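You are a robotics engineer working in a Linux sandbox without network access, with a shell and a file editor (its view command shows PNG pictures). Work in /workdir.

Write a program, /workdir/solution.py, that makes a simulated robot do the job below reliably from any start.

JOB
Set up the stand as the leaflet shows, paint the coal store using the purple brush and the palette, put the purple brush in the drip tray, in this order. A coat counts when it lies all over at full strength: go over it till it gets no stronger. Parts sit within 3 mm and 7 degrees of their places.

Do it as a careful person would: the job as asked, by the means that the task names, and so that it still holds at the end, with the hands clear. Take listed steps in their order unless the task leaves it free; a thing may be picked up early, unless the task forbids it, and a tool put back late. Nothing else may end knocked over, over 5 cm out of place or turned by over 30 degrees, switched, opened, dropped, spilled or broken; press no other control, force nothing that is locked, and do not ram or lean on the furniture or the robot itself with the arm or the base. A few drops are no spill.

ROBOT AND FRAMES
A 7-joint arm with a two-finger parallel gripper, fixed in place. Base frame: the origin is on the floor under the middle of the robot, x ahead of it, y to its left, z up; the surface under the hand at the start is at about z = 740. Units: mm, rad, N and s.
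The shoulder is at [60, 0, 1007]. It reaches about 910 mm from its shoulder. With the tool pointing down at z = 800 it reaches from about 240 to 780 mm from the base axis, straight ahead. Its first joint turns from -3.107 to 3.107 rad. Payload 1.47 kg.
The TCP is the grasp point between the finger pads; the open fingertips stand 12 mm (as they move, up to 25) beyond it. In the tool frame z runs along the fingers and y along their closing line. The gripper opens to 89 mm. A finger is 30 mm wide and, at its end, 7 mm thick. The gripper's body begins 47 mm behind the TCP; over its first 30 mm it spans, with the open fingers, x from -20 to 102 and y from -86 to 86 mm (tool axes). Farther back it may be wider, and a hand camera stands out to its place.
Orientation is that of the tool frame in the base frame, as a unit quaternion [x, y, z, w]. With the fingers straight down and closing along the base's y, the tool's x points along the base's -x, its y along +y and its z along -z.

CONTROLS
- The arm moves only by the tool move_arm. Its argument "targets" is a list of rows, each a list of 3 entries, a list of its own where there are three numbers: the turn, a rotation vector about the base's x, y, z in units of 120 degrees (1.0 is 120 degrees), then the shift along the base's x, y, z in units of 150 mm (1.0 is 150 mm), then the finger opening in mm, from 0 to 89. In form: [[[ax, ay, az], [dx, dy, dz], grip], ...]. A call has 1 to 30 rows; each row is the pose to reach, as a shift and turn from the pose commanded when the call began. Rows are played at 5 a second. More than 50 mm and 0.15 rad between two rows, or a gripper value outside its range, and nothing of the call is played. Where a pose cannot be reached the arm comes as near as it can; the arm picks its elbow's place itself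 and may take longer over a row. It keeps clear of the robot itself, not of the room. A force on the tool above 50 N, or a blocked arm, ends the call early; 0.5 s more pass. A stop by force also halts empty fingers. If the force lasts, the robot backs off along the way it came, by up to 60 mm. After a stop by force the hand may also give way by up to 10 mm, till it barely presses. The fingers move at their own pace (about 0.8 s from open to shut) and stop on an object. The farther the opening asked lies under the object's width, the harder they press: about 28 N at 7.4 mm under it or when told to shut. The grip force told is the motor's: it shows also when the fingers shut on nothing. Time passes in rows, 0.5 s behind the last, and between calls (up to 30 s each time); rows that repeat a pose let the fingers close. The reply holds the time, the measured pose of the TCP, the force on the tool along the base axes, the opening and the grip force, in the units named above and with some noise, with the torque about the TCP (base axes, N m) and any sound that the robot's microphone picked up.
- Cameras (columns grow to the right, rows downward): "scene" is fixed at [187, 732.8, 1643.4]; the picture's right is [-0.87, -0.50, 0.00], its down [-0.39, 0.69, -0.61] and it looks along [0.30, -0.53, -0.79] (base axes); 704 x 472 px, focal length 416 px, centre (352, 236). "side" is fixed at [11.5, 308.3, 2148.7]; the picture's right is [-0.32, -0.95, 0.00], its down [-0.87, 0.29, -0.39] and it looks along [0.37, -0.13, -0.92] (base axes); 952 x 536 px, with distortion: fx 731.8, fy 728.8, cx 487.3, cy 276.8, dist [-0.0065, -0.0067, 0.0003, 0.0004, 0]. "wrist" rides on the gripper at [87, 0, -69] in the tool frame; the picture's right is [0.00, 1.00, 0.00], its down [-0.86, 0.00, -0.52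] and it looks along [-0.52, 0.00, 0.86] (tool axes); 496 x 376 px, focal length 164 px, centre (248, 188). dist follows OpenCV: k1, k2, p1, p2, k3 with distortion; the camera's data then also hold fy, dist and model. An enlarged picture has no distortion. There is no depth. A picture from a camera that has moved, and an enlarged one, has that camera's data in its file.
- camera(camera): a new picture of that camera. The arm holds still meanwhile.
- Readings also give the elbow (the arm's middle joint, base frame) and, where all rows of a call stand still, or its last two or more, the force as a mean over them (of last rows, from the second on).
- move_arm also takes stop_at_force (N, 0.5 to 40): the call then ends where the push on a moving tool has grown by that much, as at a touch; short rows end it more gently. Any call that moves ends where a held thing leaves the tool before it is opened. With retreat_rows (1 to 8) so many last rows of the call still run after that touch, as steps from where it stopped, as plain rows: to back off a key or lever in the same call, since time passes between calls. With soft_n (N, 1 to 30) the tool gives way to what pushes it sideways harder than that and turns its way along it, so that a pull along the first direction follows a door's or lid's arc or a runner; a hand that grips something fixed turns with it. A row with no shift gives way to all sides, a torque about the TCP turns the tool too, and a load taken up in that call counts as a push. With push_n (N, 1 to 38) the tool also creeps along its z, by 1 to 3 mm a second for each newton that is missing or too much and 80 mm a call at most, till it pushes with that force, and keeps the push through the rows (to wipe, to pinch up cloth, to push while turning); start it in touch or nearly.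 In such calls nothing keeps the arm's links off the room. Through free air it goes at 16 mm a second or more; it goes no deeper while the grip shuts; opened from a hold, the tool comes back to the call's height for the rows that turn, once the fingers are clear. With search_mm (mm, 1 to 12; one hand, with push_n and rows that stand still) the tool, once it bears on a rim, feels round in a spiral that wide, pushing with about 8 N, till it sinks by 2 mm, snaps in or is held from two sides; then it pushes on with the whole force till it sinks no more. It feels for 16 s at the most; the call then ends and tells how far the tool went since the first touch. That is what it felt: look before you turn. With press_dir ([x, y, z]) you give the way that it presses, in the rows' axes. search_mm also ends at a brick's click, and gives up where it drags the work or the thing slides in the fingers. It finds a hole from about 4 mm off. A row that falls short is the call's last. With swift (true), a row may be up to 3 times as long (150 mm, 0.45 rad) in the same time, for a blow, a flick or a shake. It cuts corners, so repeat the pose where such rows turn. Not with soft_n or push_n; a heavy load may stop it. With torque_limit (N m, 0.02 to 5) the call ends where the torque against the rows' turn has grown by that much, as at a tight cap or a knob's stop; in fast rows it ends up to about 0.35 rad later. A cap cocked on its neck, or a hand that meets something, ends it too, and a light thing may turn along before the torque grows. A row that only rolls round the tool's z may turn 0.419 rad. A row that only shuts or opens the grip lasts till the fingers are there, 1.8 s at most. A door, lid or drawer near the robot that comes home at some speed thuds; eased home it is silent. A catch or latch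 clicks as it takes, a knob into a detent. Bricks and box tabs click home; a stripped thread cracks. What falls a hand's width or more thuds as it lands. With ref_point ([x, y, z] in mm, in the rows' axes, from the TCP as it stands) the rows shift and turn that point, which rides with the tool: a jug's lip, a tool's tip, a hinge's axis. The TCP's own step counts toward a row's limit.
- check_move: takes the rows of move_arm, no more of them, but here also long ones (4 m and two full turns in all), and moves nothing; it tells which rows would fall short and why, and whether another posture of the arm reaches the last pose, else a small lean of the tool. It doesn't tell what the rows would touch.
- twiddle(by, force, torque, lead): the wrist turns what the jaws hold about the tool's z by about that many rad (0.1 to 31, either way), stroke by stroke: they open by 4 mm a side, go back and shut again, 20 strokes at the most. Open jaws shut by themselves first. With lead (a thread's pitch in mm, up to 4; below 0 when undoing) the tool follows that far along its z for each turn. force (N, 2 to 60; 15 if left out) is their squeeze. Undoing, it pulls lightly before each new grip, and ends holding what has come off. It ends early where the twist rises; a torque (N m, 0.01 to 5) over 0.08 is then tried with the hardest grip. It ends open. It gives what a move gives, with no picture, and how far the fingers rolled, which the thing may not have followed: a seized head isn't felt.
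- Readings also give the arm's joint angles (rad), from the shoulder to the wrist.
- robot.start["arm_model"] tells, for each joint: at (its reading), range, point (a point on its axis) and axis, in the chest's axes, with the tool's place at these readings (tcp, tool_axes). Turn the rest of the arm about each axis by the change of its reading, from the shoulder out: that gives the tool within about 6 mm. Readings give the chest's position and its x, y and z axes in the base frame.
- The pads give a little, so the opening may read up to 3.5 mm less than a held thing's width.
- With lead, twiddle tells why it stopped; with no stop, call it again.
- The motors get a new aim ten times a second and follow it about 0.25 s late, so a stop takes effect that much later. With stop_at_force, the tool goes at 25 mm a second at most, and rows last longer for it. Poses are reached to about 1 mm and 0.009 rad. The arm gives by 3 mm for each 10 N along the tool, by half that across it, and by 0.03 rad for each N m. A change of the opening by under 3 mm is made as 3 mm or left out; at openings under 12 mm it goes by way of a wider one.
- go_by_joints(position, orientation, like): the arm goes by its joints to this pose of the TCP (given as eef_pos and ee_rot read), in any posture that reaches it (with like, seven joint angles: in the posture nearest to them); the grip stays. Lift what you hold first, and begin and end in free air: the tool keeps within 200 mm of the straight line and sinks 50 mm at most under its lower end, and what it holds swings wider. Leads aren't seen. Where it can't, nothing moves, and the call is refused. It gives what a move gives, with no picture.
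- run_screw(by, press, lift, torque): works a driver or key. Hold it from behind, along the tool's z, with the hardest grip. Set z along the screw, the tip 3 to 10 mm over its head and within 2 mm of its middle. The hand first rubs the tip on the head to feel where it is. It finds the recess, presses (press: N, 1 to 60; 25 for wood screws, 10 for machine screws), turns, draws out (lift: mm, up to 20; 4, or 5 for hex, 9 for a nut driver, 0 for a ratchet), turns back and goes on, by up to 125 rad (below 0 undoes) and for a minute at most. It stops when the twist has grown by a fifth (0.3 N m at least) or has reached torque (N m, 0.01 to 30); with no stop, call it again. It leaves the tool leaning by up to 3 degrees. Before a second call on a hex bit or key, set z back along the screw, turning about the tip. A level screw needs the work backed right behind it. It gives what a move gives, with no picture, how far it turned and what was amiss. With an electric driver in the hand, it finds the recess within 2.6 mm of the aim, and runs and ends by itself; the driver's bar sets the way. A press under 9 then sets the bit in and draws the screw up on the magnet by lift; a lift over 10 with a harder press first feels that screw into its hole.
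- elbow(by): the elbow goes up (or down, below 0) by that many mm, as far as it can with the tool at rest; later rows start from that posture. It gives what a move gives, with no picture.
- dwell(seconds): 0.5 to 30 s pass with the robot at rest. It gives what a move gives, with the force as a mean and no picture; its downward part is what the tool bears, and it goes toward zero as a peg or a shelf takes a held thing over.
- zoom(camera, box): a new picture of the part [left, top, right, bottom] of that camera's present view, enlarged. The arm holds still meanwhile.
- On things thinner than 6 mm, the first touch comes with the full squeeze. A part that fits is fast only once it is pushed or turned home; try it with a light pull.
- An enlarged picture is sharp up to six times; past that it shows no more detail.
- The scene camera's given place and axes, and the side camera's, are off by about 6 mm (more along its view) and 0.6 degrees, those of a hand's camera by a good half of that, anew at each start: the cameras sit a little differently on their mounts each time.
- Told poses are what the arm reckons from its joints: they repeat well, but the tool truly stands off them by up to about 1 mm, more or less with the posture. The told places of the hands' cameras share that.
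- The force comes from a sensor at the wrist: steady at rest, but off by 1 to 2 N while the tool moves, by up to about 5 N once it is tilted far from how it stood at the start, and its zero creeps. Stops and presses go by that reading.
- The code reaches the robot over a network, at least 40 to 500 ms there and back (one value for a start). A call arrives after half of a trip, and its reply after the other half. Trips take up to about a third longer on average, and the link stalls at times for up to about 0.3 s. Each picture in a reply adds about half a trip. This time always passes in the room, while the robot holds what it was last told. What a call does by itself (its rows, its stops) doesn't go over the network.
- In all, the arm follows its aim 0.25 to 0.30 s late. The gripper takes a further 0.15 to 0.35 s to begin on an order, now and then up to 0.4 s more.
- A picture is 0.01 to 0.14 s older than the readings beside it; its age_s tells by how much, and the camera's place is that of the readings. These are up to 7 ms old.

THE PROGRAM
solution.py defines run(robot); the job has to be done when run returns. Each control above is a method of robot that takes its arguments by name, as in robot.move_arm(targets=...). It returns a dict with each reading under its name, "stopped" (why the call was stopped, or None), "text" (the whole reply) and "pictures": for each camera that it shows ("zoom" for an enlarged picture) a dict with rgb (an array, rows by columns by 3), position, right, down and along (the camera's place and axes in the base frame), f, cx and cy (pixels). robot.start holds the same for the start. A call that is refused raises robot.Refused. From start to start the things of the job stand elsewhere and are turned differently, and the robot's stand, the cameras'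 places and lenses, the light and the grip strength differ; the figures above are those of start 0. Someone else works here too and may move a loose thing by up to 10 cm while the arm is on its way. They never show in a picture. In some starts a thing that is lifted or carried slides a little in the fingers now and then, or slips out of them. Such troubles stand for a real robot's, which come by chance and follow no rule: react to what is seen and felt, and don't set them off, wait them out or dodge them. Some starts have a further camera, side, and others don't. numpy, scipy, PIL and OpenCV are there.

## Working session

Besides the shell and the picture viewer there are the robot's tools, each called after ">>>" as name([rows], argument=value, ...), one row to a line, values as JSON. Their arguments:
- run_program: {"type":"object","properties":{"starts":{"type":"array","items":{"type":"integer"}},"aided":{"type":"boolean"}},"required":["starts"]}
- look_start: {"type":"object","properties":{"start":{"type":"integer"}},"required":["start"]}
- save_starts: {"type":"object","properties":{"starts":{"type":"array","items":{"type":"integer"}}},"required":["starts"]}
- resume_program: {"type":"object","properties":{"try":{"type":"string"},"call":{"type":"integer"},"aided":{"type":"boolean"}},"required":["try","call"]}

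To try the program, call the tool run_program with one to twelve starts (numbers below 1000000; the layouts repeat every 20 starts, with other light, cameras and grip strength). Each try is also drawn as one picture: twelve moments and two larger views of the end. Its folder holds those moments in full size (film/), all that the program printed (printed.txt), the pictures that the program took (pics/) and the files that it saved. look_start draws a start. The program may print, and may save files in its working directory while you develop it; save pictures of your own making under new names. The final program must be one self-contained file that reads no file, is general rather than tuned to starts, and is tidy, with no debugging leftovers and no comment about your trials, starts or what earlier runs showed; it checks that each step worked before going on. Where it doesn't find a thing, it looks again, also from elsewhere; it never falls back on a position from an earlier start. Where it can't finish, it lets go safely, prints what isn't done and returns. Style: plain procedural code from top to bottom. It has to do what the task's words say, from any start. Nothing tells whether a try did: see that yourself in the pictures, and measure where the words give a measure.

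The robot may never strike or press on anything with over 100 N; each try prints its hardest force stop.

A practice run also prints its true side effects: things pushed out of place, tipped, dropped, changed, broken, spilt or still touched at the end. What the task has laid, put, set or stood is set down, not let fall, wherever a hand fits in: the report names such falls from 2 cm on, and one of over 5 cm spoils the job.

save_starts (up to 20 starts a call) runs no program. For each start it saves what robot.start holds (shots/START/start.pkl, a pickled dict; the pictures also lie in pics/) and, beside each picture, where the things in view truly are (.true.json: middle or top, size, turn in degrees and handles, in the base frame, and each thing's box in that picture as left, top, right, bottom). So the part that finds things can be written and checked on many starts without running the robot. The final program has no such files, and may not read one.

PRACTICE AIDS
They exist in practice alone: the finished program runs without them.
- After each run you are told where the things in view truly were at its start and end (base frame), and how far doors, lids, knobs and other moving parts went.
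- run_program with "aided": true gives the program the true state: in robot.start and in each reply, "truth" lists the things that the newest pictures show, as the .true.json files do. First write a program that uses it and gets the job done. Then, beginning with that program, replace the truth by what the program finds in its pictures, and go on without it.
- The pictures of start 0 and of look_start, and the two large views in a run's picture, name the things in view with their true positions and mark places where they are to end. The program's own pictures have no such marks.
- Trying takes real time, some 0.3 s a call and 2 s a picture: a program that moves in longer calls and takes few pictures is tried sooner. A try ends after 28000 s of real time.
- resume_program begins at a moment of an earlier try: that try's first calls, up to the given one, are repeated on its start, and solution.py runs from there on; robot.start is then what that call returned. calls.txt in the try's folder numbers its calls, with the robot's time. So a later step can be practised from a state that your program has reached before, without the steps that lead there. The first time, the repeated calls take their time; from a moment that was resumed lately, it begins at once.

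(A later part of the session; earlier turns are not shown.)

>>> run_program(starts=[40,41,42,43,44,45,46,47,48,49], aided=true)

```text
start 40: the program ran to its end; ended at 1185 s after 583 calls; force stops 0; side effects: none; picture: runs/049_start40/film.png
truly, at the start (base frame, mm): stubby brown paint pot middle [581.0, 538.0, 775.0], turned 29.0 degrees; stubby red paint pot middle [674.0, 560.0, 775.0], turned 60.0 degrees; stubby cream paint pot middle [500.0, 540.0, 775.0], turned 64.0 degrees; stubby grey paint pot middle [415.0, 519.0, 775.0], turned -157.0 degrees; thimble cup middle [434.0, 32.0, 753.0], turned -80.0 degrees; thimble cup middle [375.0, 25.0, 753.0], turned 15.0 degrees; brush washing beaker middle [389.0, 586.0, 764.0], turned -92.0 degrees; dabbing sponge middle [617.0, 459.0, 755.0], turned -121.0 degrees; wooden painting handle middle [374.0, -47.0, 768.0], turned -36.0 degrees; model cradle middle [597.0, 45.0, 747.0], turned 151.0 degrees; coal store middle [668.0, -45.0, 774.0], turned 0.0 degrees; palette middle [480.0, -59.0, 749.0], turned -62.0 degrees; red round brush middle [432.0, 372.0, 756.0], turned 1.0 degrees; red round brush middle [474.0, 372.0, 756.0], turned 1.0 degrees; purple brush middle [474.0, 166.0, 756.0], turned 1.0 degrees; drip tray top [407.0, 164.0, 744.0], turned -90.0 degrees
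truly, at the end (base frame, mm): stubby brown paint pot middle [642.0, 355.0, 783.0], turned 29.0 degrees; stubby red paint pot middle [642.0, 295.0, 783.0], turned 90.0 degrees; stubby cream paint pot middle [642.0, 235.0, 783.0], turned 79.0 degrees; stubby grey paint pot middle [641.0, 176.0, 783.0], turned -172.0 degrees; thimble cup middle [536.0, 391.0, 767.0], turned -36.0 degrees; thimble cup middle [582.0, 391.0, 767.0], turned -29.0 degrees; brush washing beaker middle [559.0, 327.0, 776.0], turned -107.0 degrees; dabbing sponge middle [641.0, 400.0, 769.0], turned -90.0 degrees; wooden painting handle middle [548.0, 265.0, 773.0], turned -1.0 degrees; model cradle middle [548.0, 265.0, 800.0], turned 89.0 degrees; coal store middle [549.0, 266.0, 837.0], turned -91.0 degrees; palette middle [560.0, 203.0, 765.0], turned -89.0 degrees; red round brush middle [544.0, 135.0, 819.0], turned -18.0 degrees; red round brush middle [600.0, 135.0, 819.0], turned 103.0 degrees; purple brush middle [407.0, 166.0, 749.0], turned -2.0 degrees; drip tray top [408.0, 165.0, 744.0], turned -90.0 degrees

start 41: the program ran to its end; ended at 1101 s after 565 calls; force stops 0; side effects: none; picture: runs/049_start41/film.png
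truly, at the start (base frame, mm): stubby brown paint pot middle [650.0, 268.0, 775.0], turned -124.0 degrees; stubby red paint pot middle [284.0, 281.0, 775.0], turned 112.0 degrees; stubby cream paint pot middle [319.0, 144.0, 775.0], turned -90.0 degrees; stubby grey paint pot middle [384.0, 419.0, 775.0], turned -91.0 degrees; thimble cup middle [647.0, -29.0, 753.0], turned -117.0 degrees; thimble cup middle [761.0, 19.0, 753.0], turned -8.0 degrees; brush washing beaker middle [365.0, 330.0, 764.0], turned 171.0 degrees; dabbing sponge middle [243.0, 229.0, 755.0], turned -38.0 degrees; wooden painting handle middle [645.0, 51.0, 768.0], turned 129.0 degrees; model cradle middle [838.0, 165.0, 747.0], turned 163.0 degrees; coal store middle [700.0, -71.0, 774.0], turned -141.0 degrees; palette middle [728.0, 88.0, 749.0], turned 170.0 degrees; red round brush middle [361.0, 180.0, 756.0], turned 46.0 degrees; red round brush middle [390.0, 209.0, 756.0], turned 46.0 degrees; purple brush middle [536.0, 64.0, 756.0], turned 46.0 degrees; drip tray top [506.0, 8.0, 744.0], turned -43.0 degrees
truly, at the end (base frame, mm): stubby brown paint pot middle [521.0, 317.0, 783.0], turned -79.0 degrees; stubby red paint pot middle [563.0, 273.0, 783.0], turned 66.0 degrees; stubby cream paint pot middle [606.0, 231.0, 783.0], turned -165.0 degrees; stubby grey paint pot middle [649.0, 189.0, 783.0], turned -153.0 degrees; thimble cup middle [453.0, 299.0, 767.0], turned -42.0 degrees; thimble cup middle [421.0, 267.0, 767.0], turned 81.0 degrees; brush washing beaker middle [483.0, 238.0, 776.0], turned 165.0 degrees; dabbing sponge middle [490.0, 347.0, 769.0], turned -45.0 degrees; wooden painting handle middle [518.0, 186.0, 773.0], turned 134.0 degrees; model cradle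 middle [519.0, 186.0, 800.0], turned 133.0 degrees; coal store middle [519.0, 187.0, 837.0], turned -47.0 degrees; palette middle [571.0, 151.0, 765.0], turned 135.0 degrees; red round brush middle [647.0, 131.0, 819.0], turned 106.0 degrees; red round brush middle [607.0, 91.0, 819.0], turned 103.0 degrees; purple brush middle [506.0, 8.0, 749.0], turned -136.0 degrees; drip tray top [506.0, 7.0, 744.0], turned -43.0 degrees

start 42: the program ran to its end; ended at 1180 s after 566 calls; force stops 0; side effects: none; picture: runs/049_start42/film.png
truly, at the start (base frame, mm): stubby brown paint pot middle [81.0, 481.0, 775.0], turned 65.0 degrees; stubby red paint pot middle [46.0, 420.0, 775.0], turned -116.0 degrees; stubby cream paint pot middle [207.0, 517.0, 775.0], turned 138.0 degrees; stubby grey paint pot middle [356.0, 568.0, 775.0], turned 35.0 degrees; thimble cup middle [463.0, 82.0, 753.0], turned -43.0 degrees; thimble cup middle [488.0, -12.0, 753.0], turned -146.0 degrees; brush washing beaker middle [159.0, 442.0, 764.0], turned 148.0 degrees; dabbing sponge middle [306.0, 647.0, 755.0], turned 4.0 degrees; wooden painting handle middle [507.0, 162.0, 768.0], turned -33.0 degrees; model cradle middle [630.0, 193.0, 747.0], turned 38.0 degrees; coal store middle [752.0, 287.0, 774.0], turned -127.0 degrees; palette middle [539.0, 93.0, 749.0], turned -63.0 degrees; red round brush middle [219.0, 321.0, 756.0], turned 46.0 degrees; red round brush middle [249.0, 351.0, 756.0], turned 46.0 degrees; purple brush middle [395.0, 205.0, 756.0], turned 46.0 degrees; drip tray top [340.0, 173.0, 744.0], turned -40.0 degrees
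truly, at the end (base frame, mm): stubby brown paint pot middle [380.0, 458.0, 783.0], turned 49.0 degrees; stubby red paint pot middle [422.0, 415.0, 783.0], turned -101.0 degrees; stubby cream paint pot middle [465.0, 372.0, 783.0], turned 169.0 degrees; stubby grey paint pot middle [507.0, 330.0, 783.0], turned 66.0 degrees; thimble cup middle [280.0, 408.0, 767.0], turned -12.0 degrees; thimble cup middle [312.0, 441.0, 767.0], turned -116.0 degrees; brush washing beaker middle [342.0, 379.0, 776.0], turned 133.0 degrees; dabbing sponge middle [349.0, 489.0, 769.0], turned -45.0 degrees; wooden painting handle middle [377.0, 327.0, 773.0], turned -46.0 degrees; model cradle middle [377.0, 328.0, 800.0], turned -46.0 degrees; coal store middle [377.0, 328.0, 837.0], turned -46.0 degrees; palette middle [430.0, 292.0, 765.0], turned -45.0 degrees; red round brush middle [506.0, 272.0, 819.0], turned 164.0 degrees; red round brush middle [466.0, 233.0, 819.0], turned 116.0 degrees; purple brush middle [341.0, 171.0, 749.0], turned 51.0 degrees; drip tray top [341.0, 174.0, 744.0], turned -40.0 degrees

start 43: the program ran to its end; ended at 1121 s after 611 calls; force stops 0; side effects: none; picture: runs/049_start43/film.png
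truly, at the start (base frame, mm): stubby brown paint pot middle [168.0, 593.0, 775.0], turned -88.0 degrees; stubby red paint pot middle [277.0, 342.0, 775.0], turned 70.0 degrees; stubby cream paint pot middle [233.0, 538.0, 775.0], turned 135.0 degrees; stubby grey paint pot middle [150.0, 490.0, 775.0], turned 137.0 degrees; thimble cup middle [531.0, 148.0, 753.0], turned -62.0 degrees; thimble cup middle [650.0, 326.0, 753.0], turned 27.0 degrees; brush washing beaker middle [334.0, 624.0, 764.0], turned -27.0 degrees; dabbing sponge middle [379.0, 702.0, 755.0], turned 177.0 degrees; wooden painting handle middle [643.0, 171.0, 768.0], turned 139.0 degrees; model cradle middle [586.0, 257.0, 747.0], turned -152.0 degrees; coal store middle [710.0, 247.0, 774.0], turned -25.0 degrees; palette middle [573.0, 100.0, 749.0], turned -69.0 degrees; red round brush middle [290.0, 392.0, 756.0], turned 46.0 degrees; red round brush middle [320.0, 422.0, 756.0], turned 46.0 degrees; purple brush middle [465.0, 276.0, 756.0], turned 46.0 degrees; drip tray top [413.0, 239.0, 744.0], turned -45.0 degrees
truly, at the end (base frame, mm): stubby brown paint pot middle [451.0, 528.0, 783.0], turned -104.0 degrees; stubby red paint pot middle [493.0, 486.0, 783.0], turned 131.0 degrees; stubby cream paint pot middle [535.0, 443.0, 783.0], turned 165.0 degrees; stubby grey paint pot middle [577.0, 401.0, 783.0], turned 172.0 degrees; thimble cup middle [383.0, 511.0, 767.0], turned -108.0 degrees; thimble cup middle [350.0, 479.0, 767.0], turned 103.0 degrees; brush washing beaker middle [412.0, 450.0, 776.0], turned -12.0 degrees; dabbing sponge middle [419.0, 559.0, 769.0], turned -45.0 degrees; wooden painting handle middle [447.0, 398.0, 773.0], turned 134.0 degrees; model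 cradle middle [448.0, 398.0, 800.0], turned 134.0 degrees; coal store middle [448.0, 398.0, 837.0], turned -46.0 degrees; palette middle [501.0, 363.0, 765.0], turned -45.0 degrees; red round brush middle [576.0, 343.0, 819.0], turned 87.0 degrees; red round brush middle [536.0, 303.0, 819.0], turned 118.0 degrees; purple brush middle [413.0, 237.0, 749.0], turned 44.0 degrees; drip tray top [416.0, 241.0, 744.0], turned -43.0 degrees

start 44: the program ran to its end; ended at 2458 s after 1228 calls; force stops 0; side effects: none; picture: runs/049_start44/film.png
truly, at the start (base frame, mm): stubby brown paint pot middle [471.0, 637.0, 775.0], turned -86.0 degrees; stubby red paint pot middle [193.0, 477.0, 775.0], turned 67.0 degrees; stubby cream paint pot middle [350.0, 581.0, 775.0], turned -139.0 degrees; stubby grey paint pot middle [223.0, 414.0, 775.0], turned 114.0 degrees; thimble cup middle [574.0, 134.0, 753.0], turned 20.0 degrees; thimble cup middle [559.0, 17.0, 753.0], turned 162.0 degrees; brush washing beaker middle [317.0, 500.0, 764.0], turned -38.0 degrees; dabbing sponge middle [130.0, 511.0, 755.0], turned -46.0 degrees; wooden painting handle middle [742.0, 213.0, 768.0], turned 22.0 degrees; model cradle middle [696.0, 132.0, 747.0], turned 139.0 degrees; coal store middle [650.0, 236.0, 774.0], turned -76.0 degrees; palette middle [621.0, 53.0, 749.0], turned -45.0 degrees; red round brush middle [290.0, 321.0, 756.0], turned 46.0 degrees; red round brush middle [320.0, 351.0, 756.0], turned 46.0 degrees; purple brush middle [465.0, 205.0, 756.0], turned 46.0 degrees; drip tray top [464.0, 119.0, 744.0], turned -52.0 degrees
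truly, at the end (base frame, mm): stubby brown paint pot middle [450.0, 458.0, 783.0], turned -105.0 degrees; stubby red paint pot middle [492.0, 415.0, 783.0], turned 82.0 degrees; stubby cream paint pot middle [535.0, 373.0, 783.0], turned -112.0 degrees; stubby grey paint pot middle [577.0, 330.0, 783.0], turned 144.0 degrees; thimble cup middle [382.0, 441.0, 767.0], turned 50.0 degrees; thimble cup middle [350.0, 408.0, 767.0], turned -168.0 degrees; brush washing beaker middle [412.0, 379.0, 776.0], turned -38.0 degrees; dabbing sponge middle [420.0, 489.0, 769.0], turned -45.0 degrees; wooden painting handle middle [448.0, 328.0, 773.0], turned -47.0 degrees; model cradle middle [448.0, 328.0, 800.0], turned 133.0 degrees; coal store middle [448.0, 328.0, 837.0], turned -47.0 degrees; palette middle [500.0, 292.0, 765.0], turned -45.0 degrees; red round brush middle [577.0, 272.0, 819.0], turned 115.0 degrees; red round brush middle [537.0, 232.0, 819.0], turned 116.0 degrees; purple brush middle [463.0, 119.0, 749.0], turned 36.0 degrees; drip tray top [464.0, 119.0, 744.0], turned -52.0 degrees

start 45: the program ran to its end; ended at 1141 s after 600 calls; force stops 0; side effects: none; picture: runs/049_start45/film.png
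truly, at the start (base frame, mm): stubby brown paint pot middle [359.0, 264.0, 775.0], turned -32.0 degrees; stubby red paint pot middle [605.0, 473.0, 775.0], turned 86.0 degrees; stubby cream paint pot middle [418.0, 550.0, 775.0], turned -34.0 degrees; stubby grey paint pot middle [319.0, 379.0, 775.0], turned -21.0 degrees; thimble cup middle [665.0, 107.0, 753.0], turned -17.0 degrees; thimble cup middle [887.0, 69.0, 753.0], turned 114.0 degrees; brush washing beaker middle [334.0, 473.0, 764.0], turned -27.0 degrees; dabbing sponge middle [401.0, 432.0, 755.0], turned 157.0 degrees; wooden painting handle middle [635.0, 407.0, 768.0], turned 13.0 degrees; model cradle middle [723.0, 168.0, 747.0], turned -121.0 degrees; coal store middle [633.0, -8.0, 774.0], turned -134.0 degrees; palette middle [748.0, 41.0, 749.0], turned -156.0 degrees; red round brush middle [396.0, 286.0, 756.0], turned 46.0 degrees; red round brush middle [426.0, 315.0, 756.0], turned 46.0 degrees; purple brush middle [571.0, 170.0, 756.0], turned 46.0 degrees; drip tray top [542.0, 111.0, 744.0], turned -49.0 degrees
truly, at the end (base frame, mm): stubby brown paint pot middle [556.0, 422.0, 783.0], turned -48.0 degrees; stubby red paint pot middle [599.0, 380.0, 783.0], turned 11.0 degrees; stubby cream paint pot middle [641.0, 338.0, 783.0], turned -4.0 degrees; stubby grey paint pot middle [684.0, 295.0, 783.0], turned -6.0 degrees; thimble cup middle [489.0, 405.0, 767.0], turned 14.0 degrees; thimble cup middle [456.0, 373.0, 767.0], turned 10.0 degrees; brush washing beaker middle [518.0, 345.0, 776.0], turned -12.0 degrees; dabbing sponge middle [525.0, 454.0, 769.0], turned 135.0 degrees; wooden painting handle middle [553.0, 292.0, 773.0], turned -46.0 degrees; model cradle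 middle [553.0, 293.0, 800.0], turned -47.0 degrees; coal store middle [554.0, 293.0, 837.0], turned -47.0 degrees; palette middle [606.0, 257.0, 765.0], turned -45.0 degrees; red round brush middle [643.0, 197.0, 819.0], turned 86.0 degrees; red round brush middle [682.0, 237.0, 819.0], turned 115.0 degrees; purple brush middle [541.0, 113.0, 749.0], turned 39.0 degrees; drip tray top [543.0, 112.0, 744.0], turned -49.0 degrees

start 46: the program ran to its end; ended at 1018 s after 554 calls; force stops 0; side effects: none; picture: runs/049_start46/film.png
truly, at the start (base frame, mm): stubby brown paint pot middle [195.0, 406.0, 775.0], turned -95.0 degrees; stubby red paint pot middle [596.0, 333.0, 775.0], turned 61.0 degrees; stubby cream paint pot middle [117.0, 407.0, 775.0], turned -135.0 degrees; stubby grey paint pot middle [451.0, 536.0, 775.0], turned 16.0 degrees; thimble cup middle [280.0, 198.0, 753.0], turned 80.0 degrees; thimble cup middle [606.0, 131.0, 753.0], turned 73.0 degrees; brush washing beaker middle [271.0, 454.0, 764.0], turned 136.0 degrees; dabbing sponge middle [397.0, 504.0, 755.0], turned -171.0 degrees; wooden painting handle middle [520.0, 7.0, 768.0], turned -70.0 degrees; model cradle middle [712.0, 112.0, 747.0], turned 46.0 degrees; coal store middle [675.0, 224.0, 774.0], turned -28.0 degrees; palette middle [584.0, -30.0, 749.0], turned 81.0 degrees; red round brush middle [290.0, 250.0, 756.0], turned 46.0 degrees; red round brush middle [320.0, 280.0, 756.0], turned 46.0 degrees; purple brush middle [465.0, 134.0, 756.0], turned 46.0 degrees; drip tray top [414.0, 102.0, 744.0], turned -45.0 degrees
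truly, at the end (base frame, mm): stubby brown paint pot middle [451.0, 387.0, 783.0], turned -96.0 degrees; stubby red paint pot middle [493.0, 344.0, 783.0], turned 137.0 degrees; stubby cream paint pot middle [535.0, 302.0, 783.0], turned -104.0 degrees; stubby grey paint pot middle [577.0, 260.0, 783.0], turned 16.0 degrees; thimble cup middle [383.0, 370.0, 767.0], turned 80.0 degrees; thimble cup middle [350.0, 338.0, 767.0], turned 133.0 degrees; brush washing beaker middle [412.0, 309.0, 776.0], turned 166.0 degrees; dabbing sponge middle [419.0, 418.0, 769.0], turned 135.0 degrees; wooden painting handle middle [448.0, 257.0, 773.0], turned -47.0 degrees; model cradle middle [448.0, 257.0, 800.0], turned -47.0 degrees; coal store middle [448.0, 257.0, 837.0], turned -47.0 degrees; palette middle [501.0, 221.0, 765.0], turned 135.0 degrees; red round brush middle [576.0, 201.0, 819.0], turned 103.0 degrees; red round brush middle [537.0, 162.0, 819.0], turned 105.0 degrees; purple brush middle [415.0, 101.0, 749.0], turned 43.0 degrees; drip tray top [416.0, 103.0, 744.0], turned -45.0 degrees

start 47: the program ran to its end; ended at 1237 s after 524 calls; force stops 0; side effects: none; picture: runs/049_start47/film.png
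truly, at the start (base frame, mm): stubby brown paint pot middle [117.0, 367.0, 775.0], turned 33.0 degrees; stubby red paint pot middle [181.0, 390.0, 775.0], turned 132.0 degrees; stubby cream paint pot middle [263.0, 531.0, 775.0], turned 179.0 degrees; stubby grey paint pot middle [320.0, 489.0, 775.0], turned 29.0 degrees; thimble cup middle [532.0, 78.0, 753.0], turned -102.0 degrees; thimble cup middle [487.0, 21.0, 753.0], turned -27.0 degrees; brush washing beaker middle [106.0, 487.0, 764.0], turned 39.0 degrees; dabbing sponge middle [56.0, 454.0, 755.0], turned 172.0 degrees; wooden painting handle middle [552.0, 142.0, 768.0], turned 98.0 degrees; model cradle middle [676.0, 134.0, 747.0], turned 12.0 degrees; coal store middle [740.0, 309.0, 774.0], turned -41.0 degrees; palette middle [622.0, 53.0, 749.0], turned -63.0 degrees; red round brush middle [255.0, 286.0, 756.0], turned 46.0 degrees; red round brush middle [284.0, 315.0, 756.0], turned 46.0 degrees; purple brush middle [430.0, 170.0, 756.0], turned 46.0 degrees; drip tray top [385.0, 112.0, 744.0], turned -47.0 degrees
truly, at the end (base frame, mm): stubby brown paint pot middle [415.0, 423.0, 783.0], turned 33.0 degrees; stubby red paint pot middle [457.0, 380.0, 783.0], turned 132.0 degrees; stubby cream paint pot middle [500.0, 337.0, 783.0], turned 179.0 degrees; stubby grey paint pot middle [542.0, 295.0, 783.0], turned 29.0 degrees; thimble cup middle [347.0, 405.0, 767.0], turned -102.0 degrees; thimble cup middle [315.0, 373.0, 767.0], turned 48.0 degrees; brush washing beaker middle [377.0, 344.0, 776.0], turned 54.0 degrees; dabbing sponge middle [385.0, 453.0, 769.0], turned 135.0 degrees; wooden painting handle middle [412.0, 292.0, 773.0], turned 133.0 degrees; model cradle middle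 [413.0, 292.0, 800.0], turned -48.0 degrees; coal store middle [413.0, 292.0, 837.0], turned -48.0 degrees; palette middle [465.0, 257.0, 765.0], turned -45.0 degrees; red round brush middle [541.0, 237.0, 819.0], turned 98.0 degrees; red round brush middle [501.0, 197.0, 819.0], turned 119.0 degrees; purple brush middle [385.0, 111.0, 749.0], turned 59.0 degrees; drip tray top [385.0, 111.0, 744.0], turned -47.0 degrees

start 48: the program ran to its end; ended at 1118 s after 597 calls; force stops 0; side effects: none; picture: runs/049_start48/film.png
truly, at the start (base frame, mm): stubby brown paint pot middle [551.0, 465.0, 775.0], turned 46.0 degrees; stubby red paint pot middle [454.0, 541.0, 775.0], turned 14.0 degrees; stubby cream paint pot middle [441.0, 476.0, 775.0], turned 61.0 degrees; stubby grey paint pot middle [316.0, 615.0, 775.0], turned 30.0 degrees; thimble cup middle [300.0, 47.0, 753.0], turned -97.0 degrees; thimble cup middle [351.0, -11.0, 753.0], turned -130.0 degrees; brush washing beaker middle [327.0, 513.0, 764.0], turned -162.0 degrees; dabbing sponge middle [512.0, 562.0, 755.0], turned 53.0 degrees; wooden painting handle middle [592.0, 211.0, 768.0], turned -21.0 degrees; model cradle middle [444.0, 40.0, 747.0], turned -100.0 degrees; coal store middle [599.0, 7.0, 774.0], turned 41.0 degrees; palette middle [499.0, -54.0, 749.0], turned 36.0 degrees; red round brush middle [332.0, 372.0, 756.0], turned 1.0 degrees; red round brush middle [374.0, 372.0, 756.0], turned 1.0 degrees; purple brush middle [374.0, 166.0, 756.0], turned 1.0 degrees; drip tray top [320.0, 179.0, 744.0], turned -90.0 degrees
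truly, at the end (base frame, mm): stubby brown paint pot middle [542.0, 355.0, 783.0], turned 16.0 degrees; stubby red paint pot middle [542.0, 295.0, 783.0], turned 29.0 degrees; stubby cream paint pot middle [541.0, 235.0, 783.0], turned 16.0 degrees; stubby grey paint pot middle [542.0, 175.0, 783.0], turned 15.0 degrees; thimble cup middle [436.0, 391.0, 767.0], turned -86.0 degrees; thimble cup middle [482.0, 391.0, 767.0], turned -130.0 degrees; brush washing beaker middle [460.0, 328.0, 776.0], turned -177.0 degrees; dabbing sponge middle [541.0, 400.0, 769.0], turned 90.0 degrees; wooden painting handle middle [448.0, 265.0, 773.0], turned 88.0 degrees; model cradle middle [448.0, 265.0, 800.0], turned -92.0 degrees; coal store middle [449.0, 266.0, 837.0], turned -92.0 degrees; palette middle [460.0, 203.0, 765.0], turned 90.0 degrees; red round brush middle [500.0, 135.0, 819.0], turned 117.0 degrees; red round brush middle [444.0, 135.0, 819.0], turned 117.0 degrees; purple brush middle [321.0, 180.0, 749.0], turned -2.0 degrees; drip tray top [321.0, 179.0, 744.0], turned -90.0 degrees

start 49: the program ran to its end; ended at 1437 s after 784 calls; force stops 0; side effects: none; picture: runs/049_start49/film.png
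truly, at the start (base frame, mm): stubby brown paint pot middle [421.0, 436.0, 775.0], turned 22.0 degrees; stubby red paint pot middle [319.0, 563.0, 775.0], turned -104.0 degrees; stubby cream paint pot middle [356.0, 481.0, 775.0], turned -3.0 degrees; stubby grey paint pot middle [539.0, 521.0, 775.0], turned 75.0 degrees; thimble cup middle [302.0, -15.0, 753.0], turned 139.0 degrees; thimble cup middle [397.0, 58.0, 753.0], turned 168.0 degrees; brush washing beaker middle [416.0, 559.0, 764.0], turned -162.0 degrees; dabbing sponge middle [634.0, 450.0, 755.0], turned 174.0 degrees; wooden painting handle middle [605.0, 268.0, 768.0], turned -129.0 degrees; model cradle middle [486.0, 7.0, 747.0], turned -20.0 degrees; coal store middle [702.0, -17.0, 774.0], turned -4.0 degrees; palette middle [400.0, -51.0, 749.0], turned 0.0 degrees; red round brush middle [332.0, 372.0, 756.0], turned 1.0 degrees; red round brush middle [374.0, 372.0, 756.0], turned 1.0 degrees; purple brush middle [374.0, 166.0, 756.0], turned 1.0 degrees; drip tray top [314.0, 175.0, 744.0], turned -96.0 degrees
truly, at the end (base frame, mm): stubby brown paint pot middle [542.0, 355.0, 783.0], turned 7.0 degrees; stubby red paint pot middle [542.0, 295.0, 783.0], turned -104.0 degrees; stubby cream paint pot middle [542.0, 236.0, 783.0], turned -42.0 degrees; stubby grey paint pot middle [542.0, 175.0, 783.0], turned -55.0 degrees; thimble cup middle [482.0, 391.0, 767.0], turned 138.0 degrees; thimble cup middle [436.0, 391.0, 767.0], turned -146.0 degrees; brush washing beaker middle [460.0, 328.0, 776.0], turned -178.0 degrees; dabbing sponge middle [542.0, 399.0, 769.0], turned 90.0 degrees; wooden painting handle middle [448.0, 265.0, 773.0], turned 180.0 degrees; model cradle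 middle [448.0, 265.0, 800.0], turned 90.0 degrees; coal store middle [448.0, 266.0, 837.0], turned -90.0 degrees; palette middle [460.0, 203.0, 765.0], turned 91.0 degrees; red round brush middle [500.0, 135.0, 819.0], turned 116.0 degrees; red round brush middle [444.0, 135.0, 819.0], turned 118.0 degrees; purple brush middle [315.0, 173.0, 749.0], turned -7.0 degrees; drip tray top [318.0, 175.0, 744.0], turned -94.0 degrees
```

```bash
cd /workdir && ls runs | tail -15 && grep -E "TROUBLE|gone|GAVE|FELL|drag" runs/049_*/log.txt | cut -c1-220 | head -80
```

```text
045_start38
045_start39
046_start27
047_start27
048_start31
049_start40
049_start41
049_start42
049_start43
049_start44
049_start45
049_start46
049_start47
049_start48
049_start49
runs/049_start42/log.txt:[616.4] TROUBLE the taped gable is not at the front
runs/049_start43/log.txt:[484.7] TROUBLE the handle is not where it was
runs/049_start44/log.txt:[110.5] TROUBLE the brown pot slipped out of the fingers
runs/049_start44/log.txt:[471.8] TROUBLE the palette is not where it was
runs/049_start44/log.txt:[1529.7] TROUBLE the coat does not come to full strength
runs/049_start44/log.txt:[2187.6] TROUBLE the coat does not come to full strength
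runs/049_start45/log.txt:[514.7] TROUBLE the handle is turned otherwise than it seemed
runs/049_start46/log.txt:[442.2] TROUBLE the handle is turned otherwise than it seemed
runs/049_start48/log.txt:[323.2] TROUBLE the thimble cup is not where it was
runs/049_start48/log.txt:[356.4] gone? red brush
runs/049_start49/log.txt:[180.7] TROUBLE the cream pot slipped out of the fingers
runs/049_start49/log.txt:[308.0] TROUBLE the grey pot slipped out of the fingers
runs/049_start49/log.txt:[337.4] gone? red brush
runs/049_start49/log.txt:[447.2] TROUBLE the grey pot slipped out of the fingers
runs/049_start49/log.txt:[481.1] gone? red brush
runs/049_start49/log.txt:[514.6] TROUBLE the grey pot is not where it was
runs/049_start49/log.txt:[548.3] gone? red brush
```

```bash
cd /workdir && wc -l dev/p*.py dev/hook.py && cat build.sh && cat lg.sh
```

```text
  434 dev/p1_base.py
  104 dev/p2_stand.py
  324 dev/p3_parts.py
  154 dev/p4_room.py
  442 dev/p5_hands.py
  156 dev/p6_paint.py
  106 dev/p7_run.py
   85 dev/hook.py
 1805 total
cd /workdir; cat dev/p1_base.py dev/p2_stand.py dev/p3_parts.py dev/p4_room.py dev/p5_hands.py $(ls dev/p6_*.py 2>/dev/null) ${1:-dev/p7_run.py} dev/hook.py > solution.py; python3 -c "import ast;ast.parse(open('/workdir/solution.py').read())"
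grep -v -E "candidate|calibration|fit picture|leaflet" /workdir/runs/$1/log.txt | tail -n +3
```

```bash
cd /workdir && cat dev/p6_paint.py dev/p7_run.py
```

```text
# ---------------------------------------------------------------- painting

PAINT_TOP = 18  # of the paint on the palette
TRAY_FLOOR = 4
WALL = pose(y=-29.5, rx=90)  # in the store's frame: x to the right, y up, z out of the taped gable
STROKES = (42, 32.5, 23, 13.5)  # their heights on the gable


def brush_pose(frame, tip, heading, pitch):
    """The brush with its tip at a point of a frame, pointing along heading and down by pitch."""
    return frame @ pose(*tip, rz=heading) @ pose(ry=90 + pitch) @ pose(z=-150)


def on_wall(x, z, depth):
    """The brush at the gable. Strokes run square to the stand, which keeps the store from turning."""
    foot = (inv(S.stand) @ S.store.T @ WALL)[:3, 3]
    return brush_pose(S.stand, foot + [x, depth, z], 90, 15)


def easiest(places, lift):
    """Of several places for the held thing, the one that is easiest for the arm."""
    costs = posture_costs(np.array(places) @ inv(S.hold), hand_points(int(S.width)), lift) + 0.05 * np.arange(len(places))
    note("easiest", costs)
    if np.isinf(costs.min()):
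        raise Trouble(f"the {S.held.name} cannot be brought there")
    return places[costs.argmin()]


def plan_painting(item):
    map_room(item)
    return plan(item, [on_wall(0, min(STROKES), 0)])


def take_brush():
    if S.held is None:
        take(S.brush, make_ready(located(S.brush), plan_painting))
        move(raised(S.tool, 50))
        check_hold()


def bristle_redness():
    points = apply(S.tool @ S.hold, block(1, 3, 140, 146))
    colour = colour_at([photo(points, 25)], points) - S.wood
    note("bristles", colour)
    return colour[1]


def load_brush():
    """Touch the paint on the palette, each time a little more firmly, till the bristles are red."""
    map_room()
    back = bearing((inv(S.palette.T) @ S.stand)[:, 1])
    place = easiest([brush_pose(S.palette.T, (0, 0, PAINT_TOP), back + turn, pitch) for pitch in (45, 35) for turn in (0, 10)], 30)
    travel(raised(place, 20) @ inv(S.hold))
    for press in (0.6, 1, 1.4):
        check_hold()
        move(raised(place, 5) @ inv(S.hold), 10, stop_at_force=2)
        move(raised(place, -2 * press) @ inv(S.hold), 0.4, stop_at_force=1)
        note('touch', apply(inv(S.palette.T) @ S.tool @ S.hold, [0, 0, 150]), S.reply['wrist_force'])
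        move(raised(S.tool, -press))
        note('dip', apply(inv(S.palette.T) @ S.tool @ S.hold, [0, 0, 150]), S.reply['wrist_force'])
        move(raised(place, 20) @ inv(S.hold))
        redness = bristle_redness()
        if redness > 0.55:
            break
    if redness < 0.3:
        raise Trouble("the brush takes no paint")


def stroke(z, end, depth):
    """Brush from the gable's middle to both its sides and back, at one height."""
    travel(on_wall(0, z, -20) @ inv(S.hold))
    check_hold()
    across = np.r_[np.linspace(0, -end, 9), -end, np.linspace(-end, end, 17), end, np.linspace(end, 0, 9)]
    course = [(0, -10), (0, -5), (0, -2), (0, -0.5), *[(x, depth) for x in across], (0, -5), (0, -20), (0, -20)]
    for k in range(0, len(course), 30):
        stopped = play([(np.zeros(3), (on_wall(x, z, d) @ inv(S.hold) - S.tool)[:3, 3]) for x, d in course[k:k + 30]])
        if stopped:
            raise Trouble(stopped)


def wall_redness():
    """Measure where the store stands and, always from the same place, how red each square of the gable is."""
    if S.view is None:
        if not (pic := look_at_gable(S.store.T)):
            raise Trouble("the coal store's gable cannot be seen")
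        S.view = S.tool
    else:
        map_room()
        travel(S.view)
        pic = photo(apply(S.store.T, GABLE), 15)
    T = S.store.T
    S.store.T, share = fit(STORE, T, [pic], (1.5, 1.5, 0.5, 0.3, 0.3, 3), blockers=blockers_of(S.store, T[:3, 3]))
    note('store', share, (inv(T) @ S.store.T)[:3, 3], turn_of(inv(T) @ S.store.T))
    note_truth(S.store)
    if share < 0.35:
        S.store.T, S.store.done = None, False
        raise Trouble("the coal store is no longer in its place")
    pics = pic, photo(apply(T, GABLE), 15)
    image = np.mean([plan_view(pic, S.store.T @ WALL, np.arange(-16, 16, 0.25), np.arange(12, 44, 0.25), 0)[0] for pic in pics], 0)
    debug_wall(pic)
    return log_colour(cv2.resize(image, (4, 4), interpolation=cv2.INTER_AREA))[..., 1]


def paint():
    """Give the gable coat after coat, till it is red all over and gets no stronger."""
    take_brush()
    redness, depth = wall_redness(), 1.2
    if S.bare is None:
        S.bare = redness
    for _ in range(5):
        for z, end in zip(STROKES, (16, -16, 16, -16)):
            load_brush()
            stroke(z, end, depth)
        before, redness = redness, wall_redness()
        coat = redness - S.bare
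        note("coat", np.median(coat), coat.min(), "gain", (redness - before).max(), "\n", coat[::-1])
        if coat.min() < max(0.12, 0.65 * np.median(coat)):
            depth = min(depth + 0.3, 2.1)
        elif (redness - before).max() < 0.25 * np.median(coat):
            S.painted = True
            return square_store()
    raise Trouble("the coat does not come to full strength")


def square_store():
    """If the strokes have turned the store in its socket, a stroke without depth turns it back."""
    for depth in (0, 0.4, 0.8):
        if abs(bearing((inv(S.stand) @ S.store.T)[:, 0])) > 2.5:
            stroke(STROKES[-1], 16, depth)
            wall_redness()


def lay_brush():
    """Lay the purple brush in the middle of the drip tray."""
    def place():
        map_room(S.tray)
        return easiest([S.tray.T @ pose(rz=turn) @ pose(z=TRAY_FLOOR + 5) @ S.brush.rests[0] for turn in (0, 180)], 70)

    def lies_there():
        return S.brush.T is not None and (abs(apply(inv(S.tray.T) @ S.brush.T, [[0, 0, 0], [0, 0, 150]])) < [86, 21, 13]).all()

    located(S.tray)
    if not lies_there():
        take_brush()
        goal = raised(place(), 70)
        map_room()
        travel(goal @ inv(S.hold))
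        check_hold()
        confirm(S.tray, 8)
        set_down(raised(place(), -5))
        confirm(S.brush, 5)
    S.brush.done = lies_there()
    note("in tray", apply(inv(S.tray.T) @ S.brush.T, [[0, 0, 0], [0, 0, 150]]))
    if not S.brush.done:
        raise Trouble("the purple brush does not lie in the tray")

# ---------------------------------------------------------------- the job

SURVEY = (-300, -120), (-200, 60), (-70, -130), (70, 60), (200, -120), (300, 40)


def get_ready(robot):
    S.robot, S.mount, S.grip, S.held = robot, NOMINAL_CAMERA, 89, None
    S.view, S.bare, S.inspected, S.painted = None, None, False, False
    read(robot.start)
    learn_arm(robot.start)
    list_things()
    find_stand()
    near = calibrate()
    S.first_look = pics = survey(SURVEY)
    S.wood = colour_at(pics, apply(S.stand, np.linspace([-140, -72, STAND_TOP], [140, -72, STAND_TOP])))
    find_leaflet(pics + near)
    for item in S.things:
        locate(item, pics)


def look_again(troubles):
    """Survey the table again, every other time from new places, and find what is not where it was."""
    rise()
    if S.held is None:
        fingers(89)
    pics = survey(np.add(SURVEY, apply(pose(rz=70 * troubles), [0 if troubles % 2 else 45, 0, 0])[:2]))
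    for item in S.things:
        if item.T is not None and not item.done and likeness(item, item.T, pics, item.dropped)[1] < 0.42:
            note("gone?", item.name)
            item.T = None
    for item in S.things:
        if item.T is None and item is not S.held:
            locate(item, pics)


def next_part(left):
    """Within a step the order is free: a fallen part is cleared away first, and one that is hard to get at
    waits till others have made room."""
    efforts = []
    left = sorted(left, key=lambda item: not item.dropped)
    for item in left:
        effort = 0 if len(left) == 1 else np.inf if item.T is None else plan_seating(item).cost
        efforts.append(effort if effort < 7 or item.T is None else min(effort, plan_fetching(item).cost, 99))
        if efforts[-1] < (99 if item.dropped else 7):
            return located(item)
    return located(left[np.argmin(efforts)])


def put_in_place(item):
    way = make_ready(item, plan_store if item is S.store else plan_seating)
    take(item, way)
    seat(item, way.place)
    if item is S.store and (pic := look_at_gable(item.T)) and not is_tape(pic, item.T):
        item.done = False
        raise Trouble("the taped gable is not at the front")


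def next_step():
    for step in S.steps:
        if left := [item for item in step if not item.done]:
            return put_in_place(next_part(left))
    if not S.inspected:
        return inspect_stand()
    lay_brush() if S.painted else paint()


def work():
    """Take step after step. After a trouble, get clear, see where things are now, and go on from there."""
    troubles = 0
    for _ in range(60):
        try:
            if troubles > (S.held is S.brush and S.store.done):
                S.inspected = False
                get_clear()
            checkpoint(troubles)
            S.least_bend = WRIST_BENT if troubles < 2 else WRIST_BENT_BACK
            if any(item.T is None and item is not S.held for item in S.things):
                look_again(troubles)
            if troubles == 3:
                inspect_stand()
            next_step()
            troubles = 0
        except Trouble as trouble:
            note("TROUBLE", trouble)
            troubles += 1
            if troubles == 8:
                raise
        if S.brush.done:
            return rise()
    raise Trouble("too much went wrong")


def run(robot):
    try:
        get_ready(robot)
        work()
    except Trouble as trouble:
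        left = [f"put the {item.name} in place" for item in S.parts if not item.done]
        left += ["paint the gable"] * (not S.painted) + ["lay the purple brush in the tray"] * (not S.brush.done)
        print(f"Stopped, as {trouble}. Not done: {', '.join(left)}.")
        note("GAVE UP", trouble)
        if S.held is not None:
            get_clear()
        rise()
```

```bash
cd /workdir && sh lg.sh 049_start44 | grep -v -E "^\[.*(AT|TRUTH)" | awk -F'[][]' '$2>650' | cut -c1-240 | head -120; ls runs/049_start44 | head -50
```

```text
[651.7] seated 0.78 [ 0.05 -0.24  0.1 ] [ 0.03  0.26 -0.14] or 0.77 [-0.01 -0.14  0.31] [-0.06  0.35  0.81]
[654.1] CHECKPOINT 361 0
[654.1] plan cradle 2.01 tilt 0.0 at [-0.    0.   20.99] width 68 82 place [  0. -44.  53.] -0.0
[660.4]    lag 0.96 0.45
[660.4] travel 12 rows, height 92.3 joints [ 0.28  0.76 -0.12  1.34  0.09  1.06  0.87] planned [ 0.2   0.75  0.    1.34 -0.    1.05  0.92]
[660.4] confirm cradle 0.98 [ 0.25 -0.47 -0.54] [ 0.  0. -0.]
[660.4]    neighbour coal store 0.69 188 250
[660.4]    neighbour drip tray 0.77 64 339
[664.4] confirm cradle 0.96 [0.06 0.32 0.35] [ 0.    0.   -0.04]
[668.6] gripped 68.0 21.1 [0.2, 0.4, 0.1]
[672.4]    lag 0.43 0.14
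[675.5]    lag 0.73 0.32
[675.5] travel 24 rows, height 66.4 joints [ 0.63  0.26  0.07  2.05 -0.01  0.84  1.5 ] planned [0.7  0.26 0.   2.05 0.01 0.84 1.49]
[675.5] hold [ 0.84  0.74  0.74  0.42  0.14  0.13  0.15  0.16  0.74 -0.02] 0
[675.5]    moved [-0.07  0.11  0.01] [-0.01 -0.18 -0.05] 68.0
[675.5] base here 0.78 [-0.56  0.21 -0.16] [0.   0.   0.01]
[679.5]   free [0.0, 0.3, -0.3] None
[682.2]   pressed 11.6 [0.0, 0.5, -0.4] [0.08, 0.48, -0.32] None
[684.9]   pressed 0.3 [0.8, 0.7, 2.1] [-0.36, 0.16, 2.25] None
[684.9] seating [0. 0. 0.] [-0.1  -0.43 -0.43] [-0.34  0.05 -0.12]
[688.5] seated 0.93 [-0.07 -0.1  -0.35] [-0.02  0.11 -0.24] or 0.93 [-0.14 -0.11 -0.42] [-0.09  0.18 -0.22]
[690.3] CHECKPOINT 380 0
[693.8]    lag 0.9 0.28
[693.8] travel 10 rows, height 118.0 joints [ 0.42  0.23 -0.03  2.17  0.52  0.59  1.82] planned [0.38 0.23 0.02 2.17 0.51 0.58 1.83]
[693.8] confirm coal store 0.76 [-0.17  0.59 -0.26] [ 0.    0.   -0.35]
[693.8] tape? [-1.42  0.14 -1.82]
[693.8] plan coal store 1.02 tilt 0.0 at [-0.  0. 45.] width 60 74 place [  0. -44.  63.] -0.0
[699.5]    lag 0.29 0.25
[702.6]    lag 0.81 0.35
[704.3]    lag 0.83 0.15
[704.3] travel 29 rows, height 115.6 joints [ 0.08  0.73  0.41  1.41 -0.31  1.07 -1.26] planned [ 0.38  0.69  0.    1.42 -0.    1.03 -1.43]
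[704.3] confirm coal store 0.96 [ 0.63 -0.63  0.05] [0.  0.  0.1]
[704.3]    neighbour purple brush 0.8 183 273
[704.3]    neighbour drip tray 0.56 127 309
[706.5] confirm coal store 0.93 [ 0.21 -0.13  0.16] [0.   0.   0.08]
[712.0] gripped 59.2 20.8 [0.3, 0.4, 0.2]
[716.4]    lag 0.19 0.14
[718.1]    lag 0.53 0.33
[718.1] travel 17 rows, height 135.1 joints [ 0.08  0.27  0.66  2.01 -0.21  0.93 -1.5 ] planned [ 0.7   0.21 -0.    2.02 -0.    0.91 -1.65]
[718.1] hold [0.83 0.72 0.73 0.34 0.32 0.24 0.23 0.23 0.72 0.34] 0
[718.1]    moved [-0.04  0.13 -0.59] [-0.01 -0.04  0.04] 59.2
[718.1] base here 0.93 [ 0.07 -0.05 -0.36] [-0.   0.   0.1]
[721.8]   free [0.1, 0.4, -1.6] None
[724.5]   pressed 5.1 [0.2, 0.5, -1.4] [0.26, 0.4, -1.44] None
[727.2]   pressed 0.0 [0.3, 0.3, 0.1] [0.23, 0.38, -0.18] None
[727.2] seating [0. 0. 0.] [ 0.06 -0.28  1.44] [-0.1  -0.16 -0.01]
[730.8] seated 0.83 [-0.02  0.27  0.69] [-0.13 -0.07  0.38] or 0.85 [-0.14  0.28  0.9 ] [-0.11 -0.08  0.38]
[735.5]    lag 0.27 0.21
[735.5] travel 8 rows, height 167.2 joints [ 0.01 -0.29  0.55  2.54 -0.18  0.62 -2.18] planned [ 0.55 -0.25  0.01  2.53 -0.42  0.66 -2.01]
[735.5] tape? [-1.24  0.2  -0.82]
[735.5] CHECKPOINT 406 0
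[735.5] plan red brush 5.49 tilt -56.0 at [-20.21   4.29  74.  ] width 9.5 23.5 place [130.   8.   4.] 150.0
[735.5] plan red brush 5.49 tilt -56.0 at [-20.21   4.29  74.  ] width 9.5 23.5 place [130.   8.   4.] 150.0
[742.0]    lag 0.38 0.21
[742.0] travel 10 rows, height 177.6 joints [ 0.04  0.15  0.64  2.28  0.56  1.08 -1.96] planned [ 0.66  0.12  0.    2.27  0.63  1.13 -2.02]
[742.0] confirm red brush 0.8 [ 0.06 -0.95  0.51] [ 0.29 -0.    0.  ]
[742.0]    neighbour red brush 0.56 71 211
[746.2] confirm red brush 0.84 [ 0.13 -0.06  0.01] [-0.14 -0.04 -0.  ]
[750.2] gripped 9.9 20.6 [-0.3, 0.4, 0.1]
[755.5]    lag 1.21 0.38
[758.6]    lag 0.48 0.34
[758.6]    elbow before [-0.34  0.06  0.93  2.05  0.15  1.27  0.33] [120.9, 23.1, 1297.0] [388.7 264.2 941.6]
[762.8]    lag 0.84 0.45
[766.0]    lag 1.06 0.37
[766.9]    lag 0.88 0.37
[766.9] travel 49 rows, height 201.9 joints [-0.45  0.57  0.7   1.95  0.89  0.83  1.02] planned [0.12 0.47 0.04 1.91 1.18 1.08 0.89]
[766.9] hold [0.83 0.71 0.71 0.5  0.45 0.49 0.41 0.42 0.71 0.27] 0
[766.9]    moved [ 0.01  0.16 -0.16] [-0.04 -0.    0.06] 9.9
[766.9] stand here 0.75 [-0.15 -0.32 -0.03]
[771.1]   free [-0.5, 0.6, -0.3] None
[773.8]   pressed 11.0 [-0.8, 0.4, -0.3] [-0.85, 0.7, -0.1] None
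[776.6]   pressed 9.7 [-2.3, 0.1, 4.2] [-1.28, 0.41, 0.91] None
[779.3]   pressed 0.1 [-1.2, 0.6, 2.9] [-0.81, 1.0, 2.75] None
[779.3] seating [0. 0. 0.] [ 0.06 -0.08 -0.6 ] [-0.3  -0.21 -0.42]
[782.9] seated 0.86 [ 0.14  0.37 -0.14] [ 0.08 -0.11  0.  ] or 0.85 [ 0.33  0.36 -0.23] [ 0.06 -0.26  0.  ]
[784.5] CHECKPOINT 430 0
[784.5] plan red brush 5.72 tilt 58.0 at [-19.89   0.    73.9 ] width 9.5 23.5 place [130. -48.   4.] 150.0
[790.6]    lag 1.52 0.28
[792.3]    lag 1.29 0.18
[792.3]    elbow before [-0.23  0.17  0.96  2.32  0.58  0.85  1.1 ] [146.0, 24.0, 1291.1] [319.8 353.4 861.7]
[793.3] travel 17 rows, height 211.05 joints [-0.23  0.17  0.96  2.32  0.58  0.85  1.1 ] planned [0.7  0.1  0.01 2.31 0.73 0.93 1.  ]
[793.3] confirm red brush 0.88 [-0.33 -1.54  0.72] [-0.5   0.06 -0.  ]
[797.4] confirm red brush 0.84 [0.09 0.02 0.29] [ 0.   -0.01  0.  ]
[801.4] gripped 9.6 20.8 [0.7, 1.3, 0.1]
[805.9]    lag 1.12 0.26
[805.9]    elbow before [-0.18  0.07  0.94  2.15  0.09  1.07  0.84] [117.0, 33.2, 1297.0] [363.9 315.1 912.4]
[810.0]    lag 1.15 0.27
[813.1]    lag 0.63 0.08
[814.2]    lag 0.73 0.11
[814.2] travel 38 rows, height 171.4 joints [ 0.1   0.49 -0.05  1.88  1.05  1.33 -2.37] planned [ 0.03  0.49  0.03  1.88  1.02  1.3  -2.35]
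[814.2] hold [0.75 0.69 0.67 0.37 0.35 0.36 0.36 0.32 0.69 0.45] 0
[814.2]    moved [ 0.17 -0.03 -0.41] [ 0.09 -0.17  0.14] 9.6
[814.2] stand here 0.94 [ 0.12 -0.15  0.02]
[818.3]   free [-0.5, 0.5, -0.2] None
[821.0]   pressed 12.7 [-0.6, 0.3, -0.2] [-0.55, 0.46, -0.22] None
[823.6]   pressed 7.2 [-1.2, 0.2, 3.6] [-0.76, 0.32, 1.18] None
[826.4]   pressed 0.0 [-0.7, 0.7, 2.3] [-0.74, 0.55, 2.75] None
[826.4] seating [0. 0. 0.] [-0.36 -0.8   0.21] [ 0.07  0.03 -0.04]
[829.8] seated 0.83 [-0.2  -0.2   0.03] [-0.1  -0.24 -0.  ] or 0.87 [ 0.07 -0.2   1.73] [-0.11 -0.61  0.  ]
[831.3] CHECKPOINT 455 0
[842.0] inspect brown pot 0.55
[842.0] inspect red pot 0.57
[842.0] inspect cream pot 0.8
[842.0] inspect grey pot 0.73
[842.0] inspect sponge 0.67
[842.0] inspect thimble cup 0.82
[842.0] inspect thimble cup 0.87
[842.0] inspect palette 0.54
[842.0] inspect beaker 0.94
[842.0] inspect coal store 0.61
[842.0] inspect red brush 0.34
[853.1]    lag 0.5 0.39
[853.1] travel 7 rows, height 336.8 joints [ 0.46  0.36 -0.1   1.6   0.04  1.18 -0.43] planned [ 0.38  0.36  0.    1.6  -0.    1.18 -0.41]
[853.1] seated 0.87 [-0.09 -0.1   0.01] [-0.01 -0.   -0.  ] or 0.86 [-0.12 -0.2   1.98] [ 0.36 -0.09 -0.  ]
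[854.7] inspect red brush 0.27
[859.1]    lag 0.37 0.3
[859.1] travel 3 rows, height 218.0 joints [ 0.44  0.2  -0.11  1.83  0.02  1.12 -0.47] planned [ 0.33  0.19  0.    1.83 -0.    1.12 -0.45]
[859.1] seated 0.89 [-0.38 -0.15 -0.01] [-0.16  0.25 -0.  ] or 0.87 [-0.41 -0.44  1.17] [-0.05  0.2  -0.  ]
[860.7] CHECKPOINT 474 0
[860.7] plan purple brush 6.27 tilt 90.0 at [-15.44   0.    58.  ] width 9.5 23.5 place [   0.38 -218.19  114.97] -90.0
calls.txt
film
film.png
first.pkl
fit001.pkl
fit001_brown_pot.jpg
fit002.pkl
fit002_brown_pot.jpg
fit003.pkl
fit003_brown_pot.jpg
fit004.pkl
fit004_brown_pot.jpg
fit005.pkl
fit005_brown_pot.jpg
fit006.pkl
fit006_stand.jpg
fit007.pkl
fit007_brown_pot.jpg
fit008.pkl
fit008_red_pot.jpg
fit009.pkl
fit009_red_pot.jpg
fit010.pkl
fit010_red_pot.jpg
fit011.pkl
fit011_stand.jpg
fit012.pkl
fit012_red_pot.jpg
fit013.pkl
fit013_cream_pot.jpg
fit014.pkl
fit014_cream_pot.jpg
fit015.pkl
fit015_cream_pot.jpg
fit016.pkl
fit016_stand.jpg
fit017.pkl
fit017_cream_pot.jpg
fit018.pkl
fit018_grey_pot.jpg
fit019.pkl
fit019_grey_pot.jpg
fit020.pkl
fit020_grey_pot.jpg
fit021.pkl
fit021_stand.jpg
fit022.pkl
fit022_grey_pot.jpg
fit023.pkl
fit023_sponge.jpg
```

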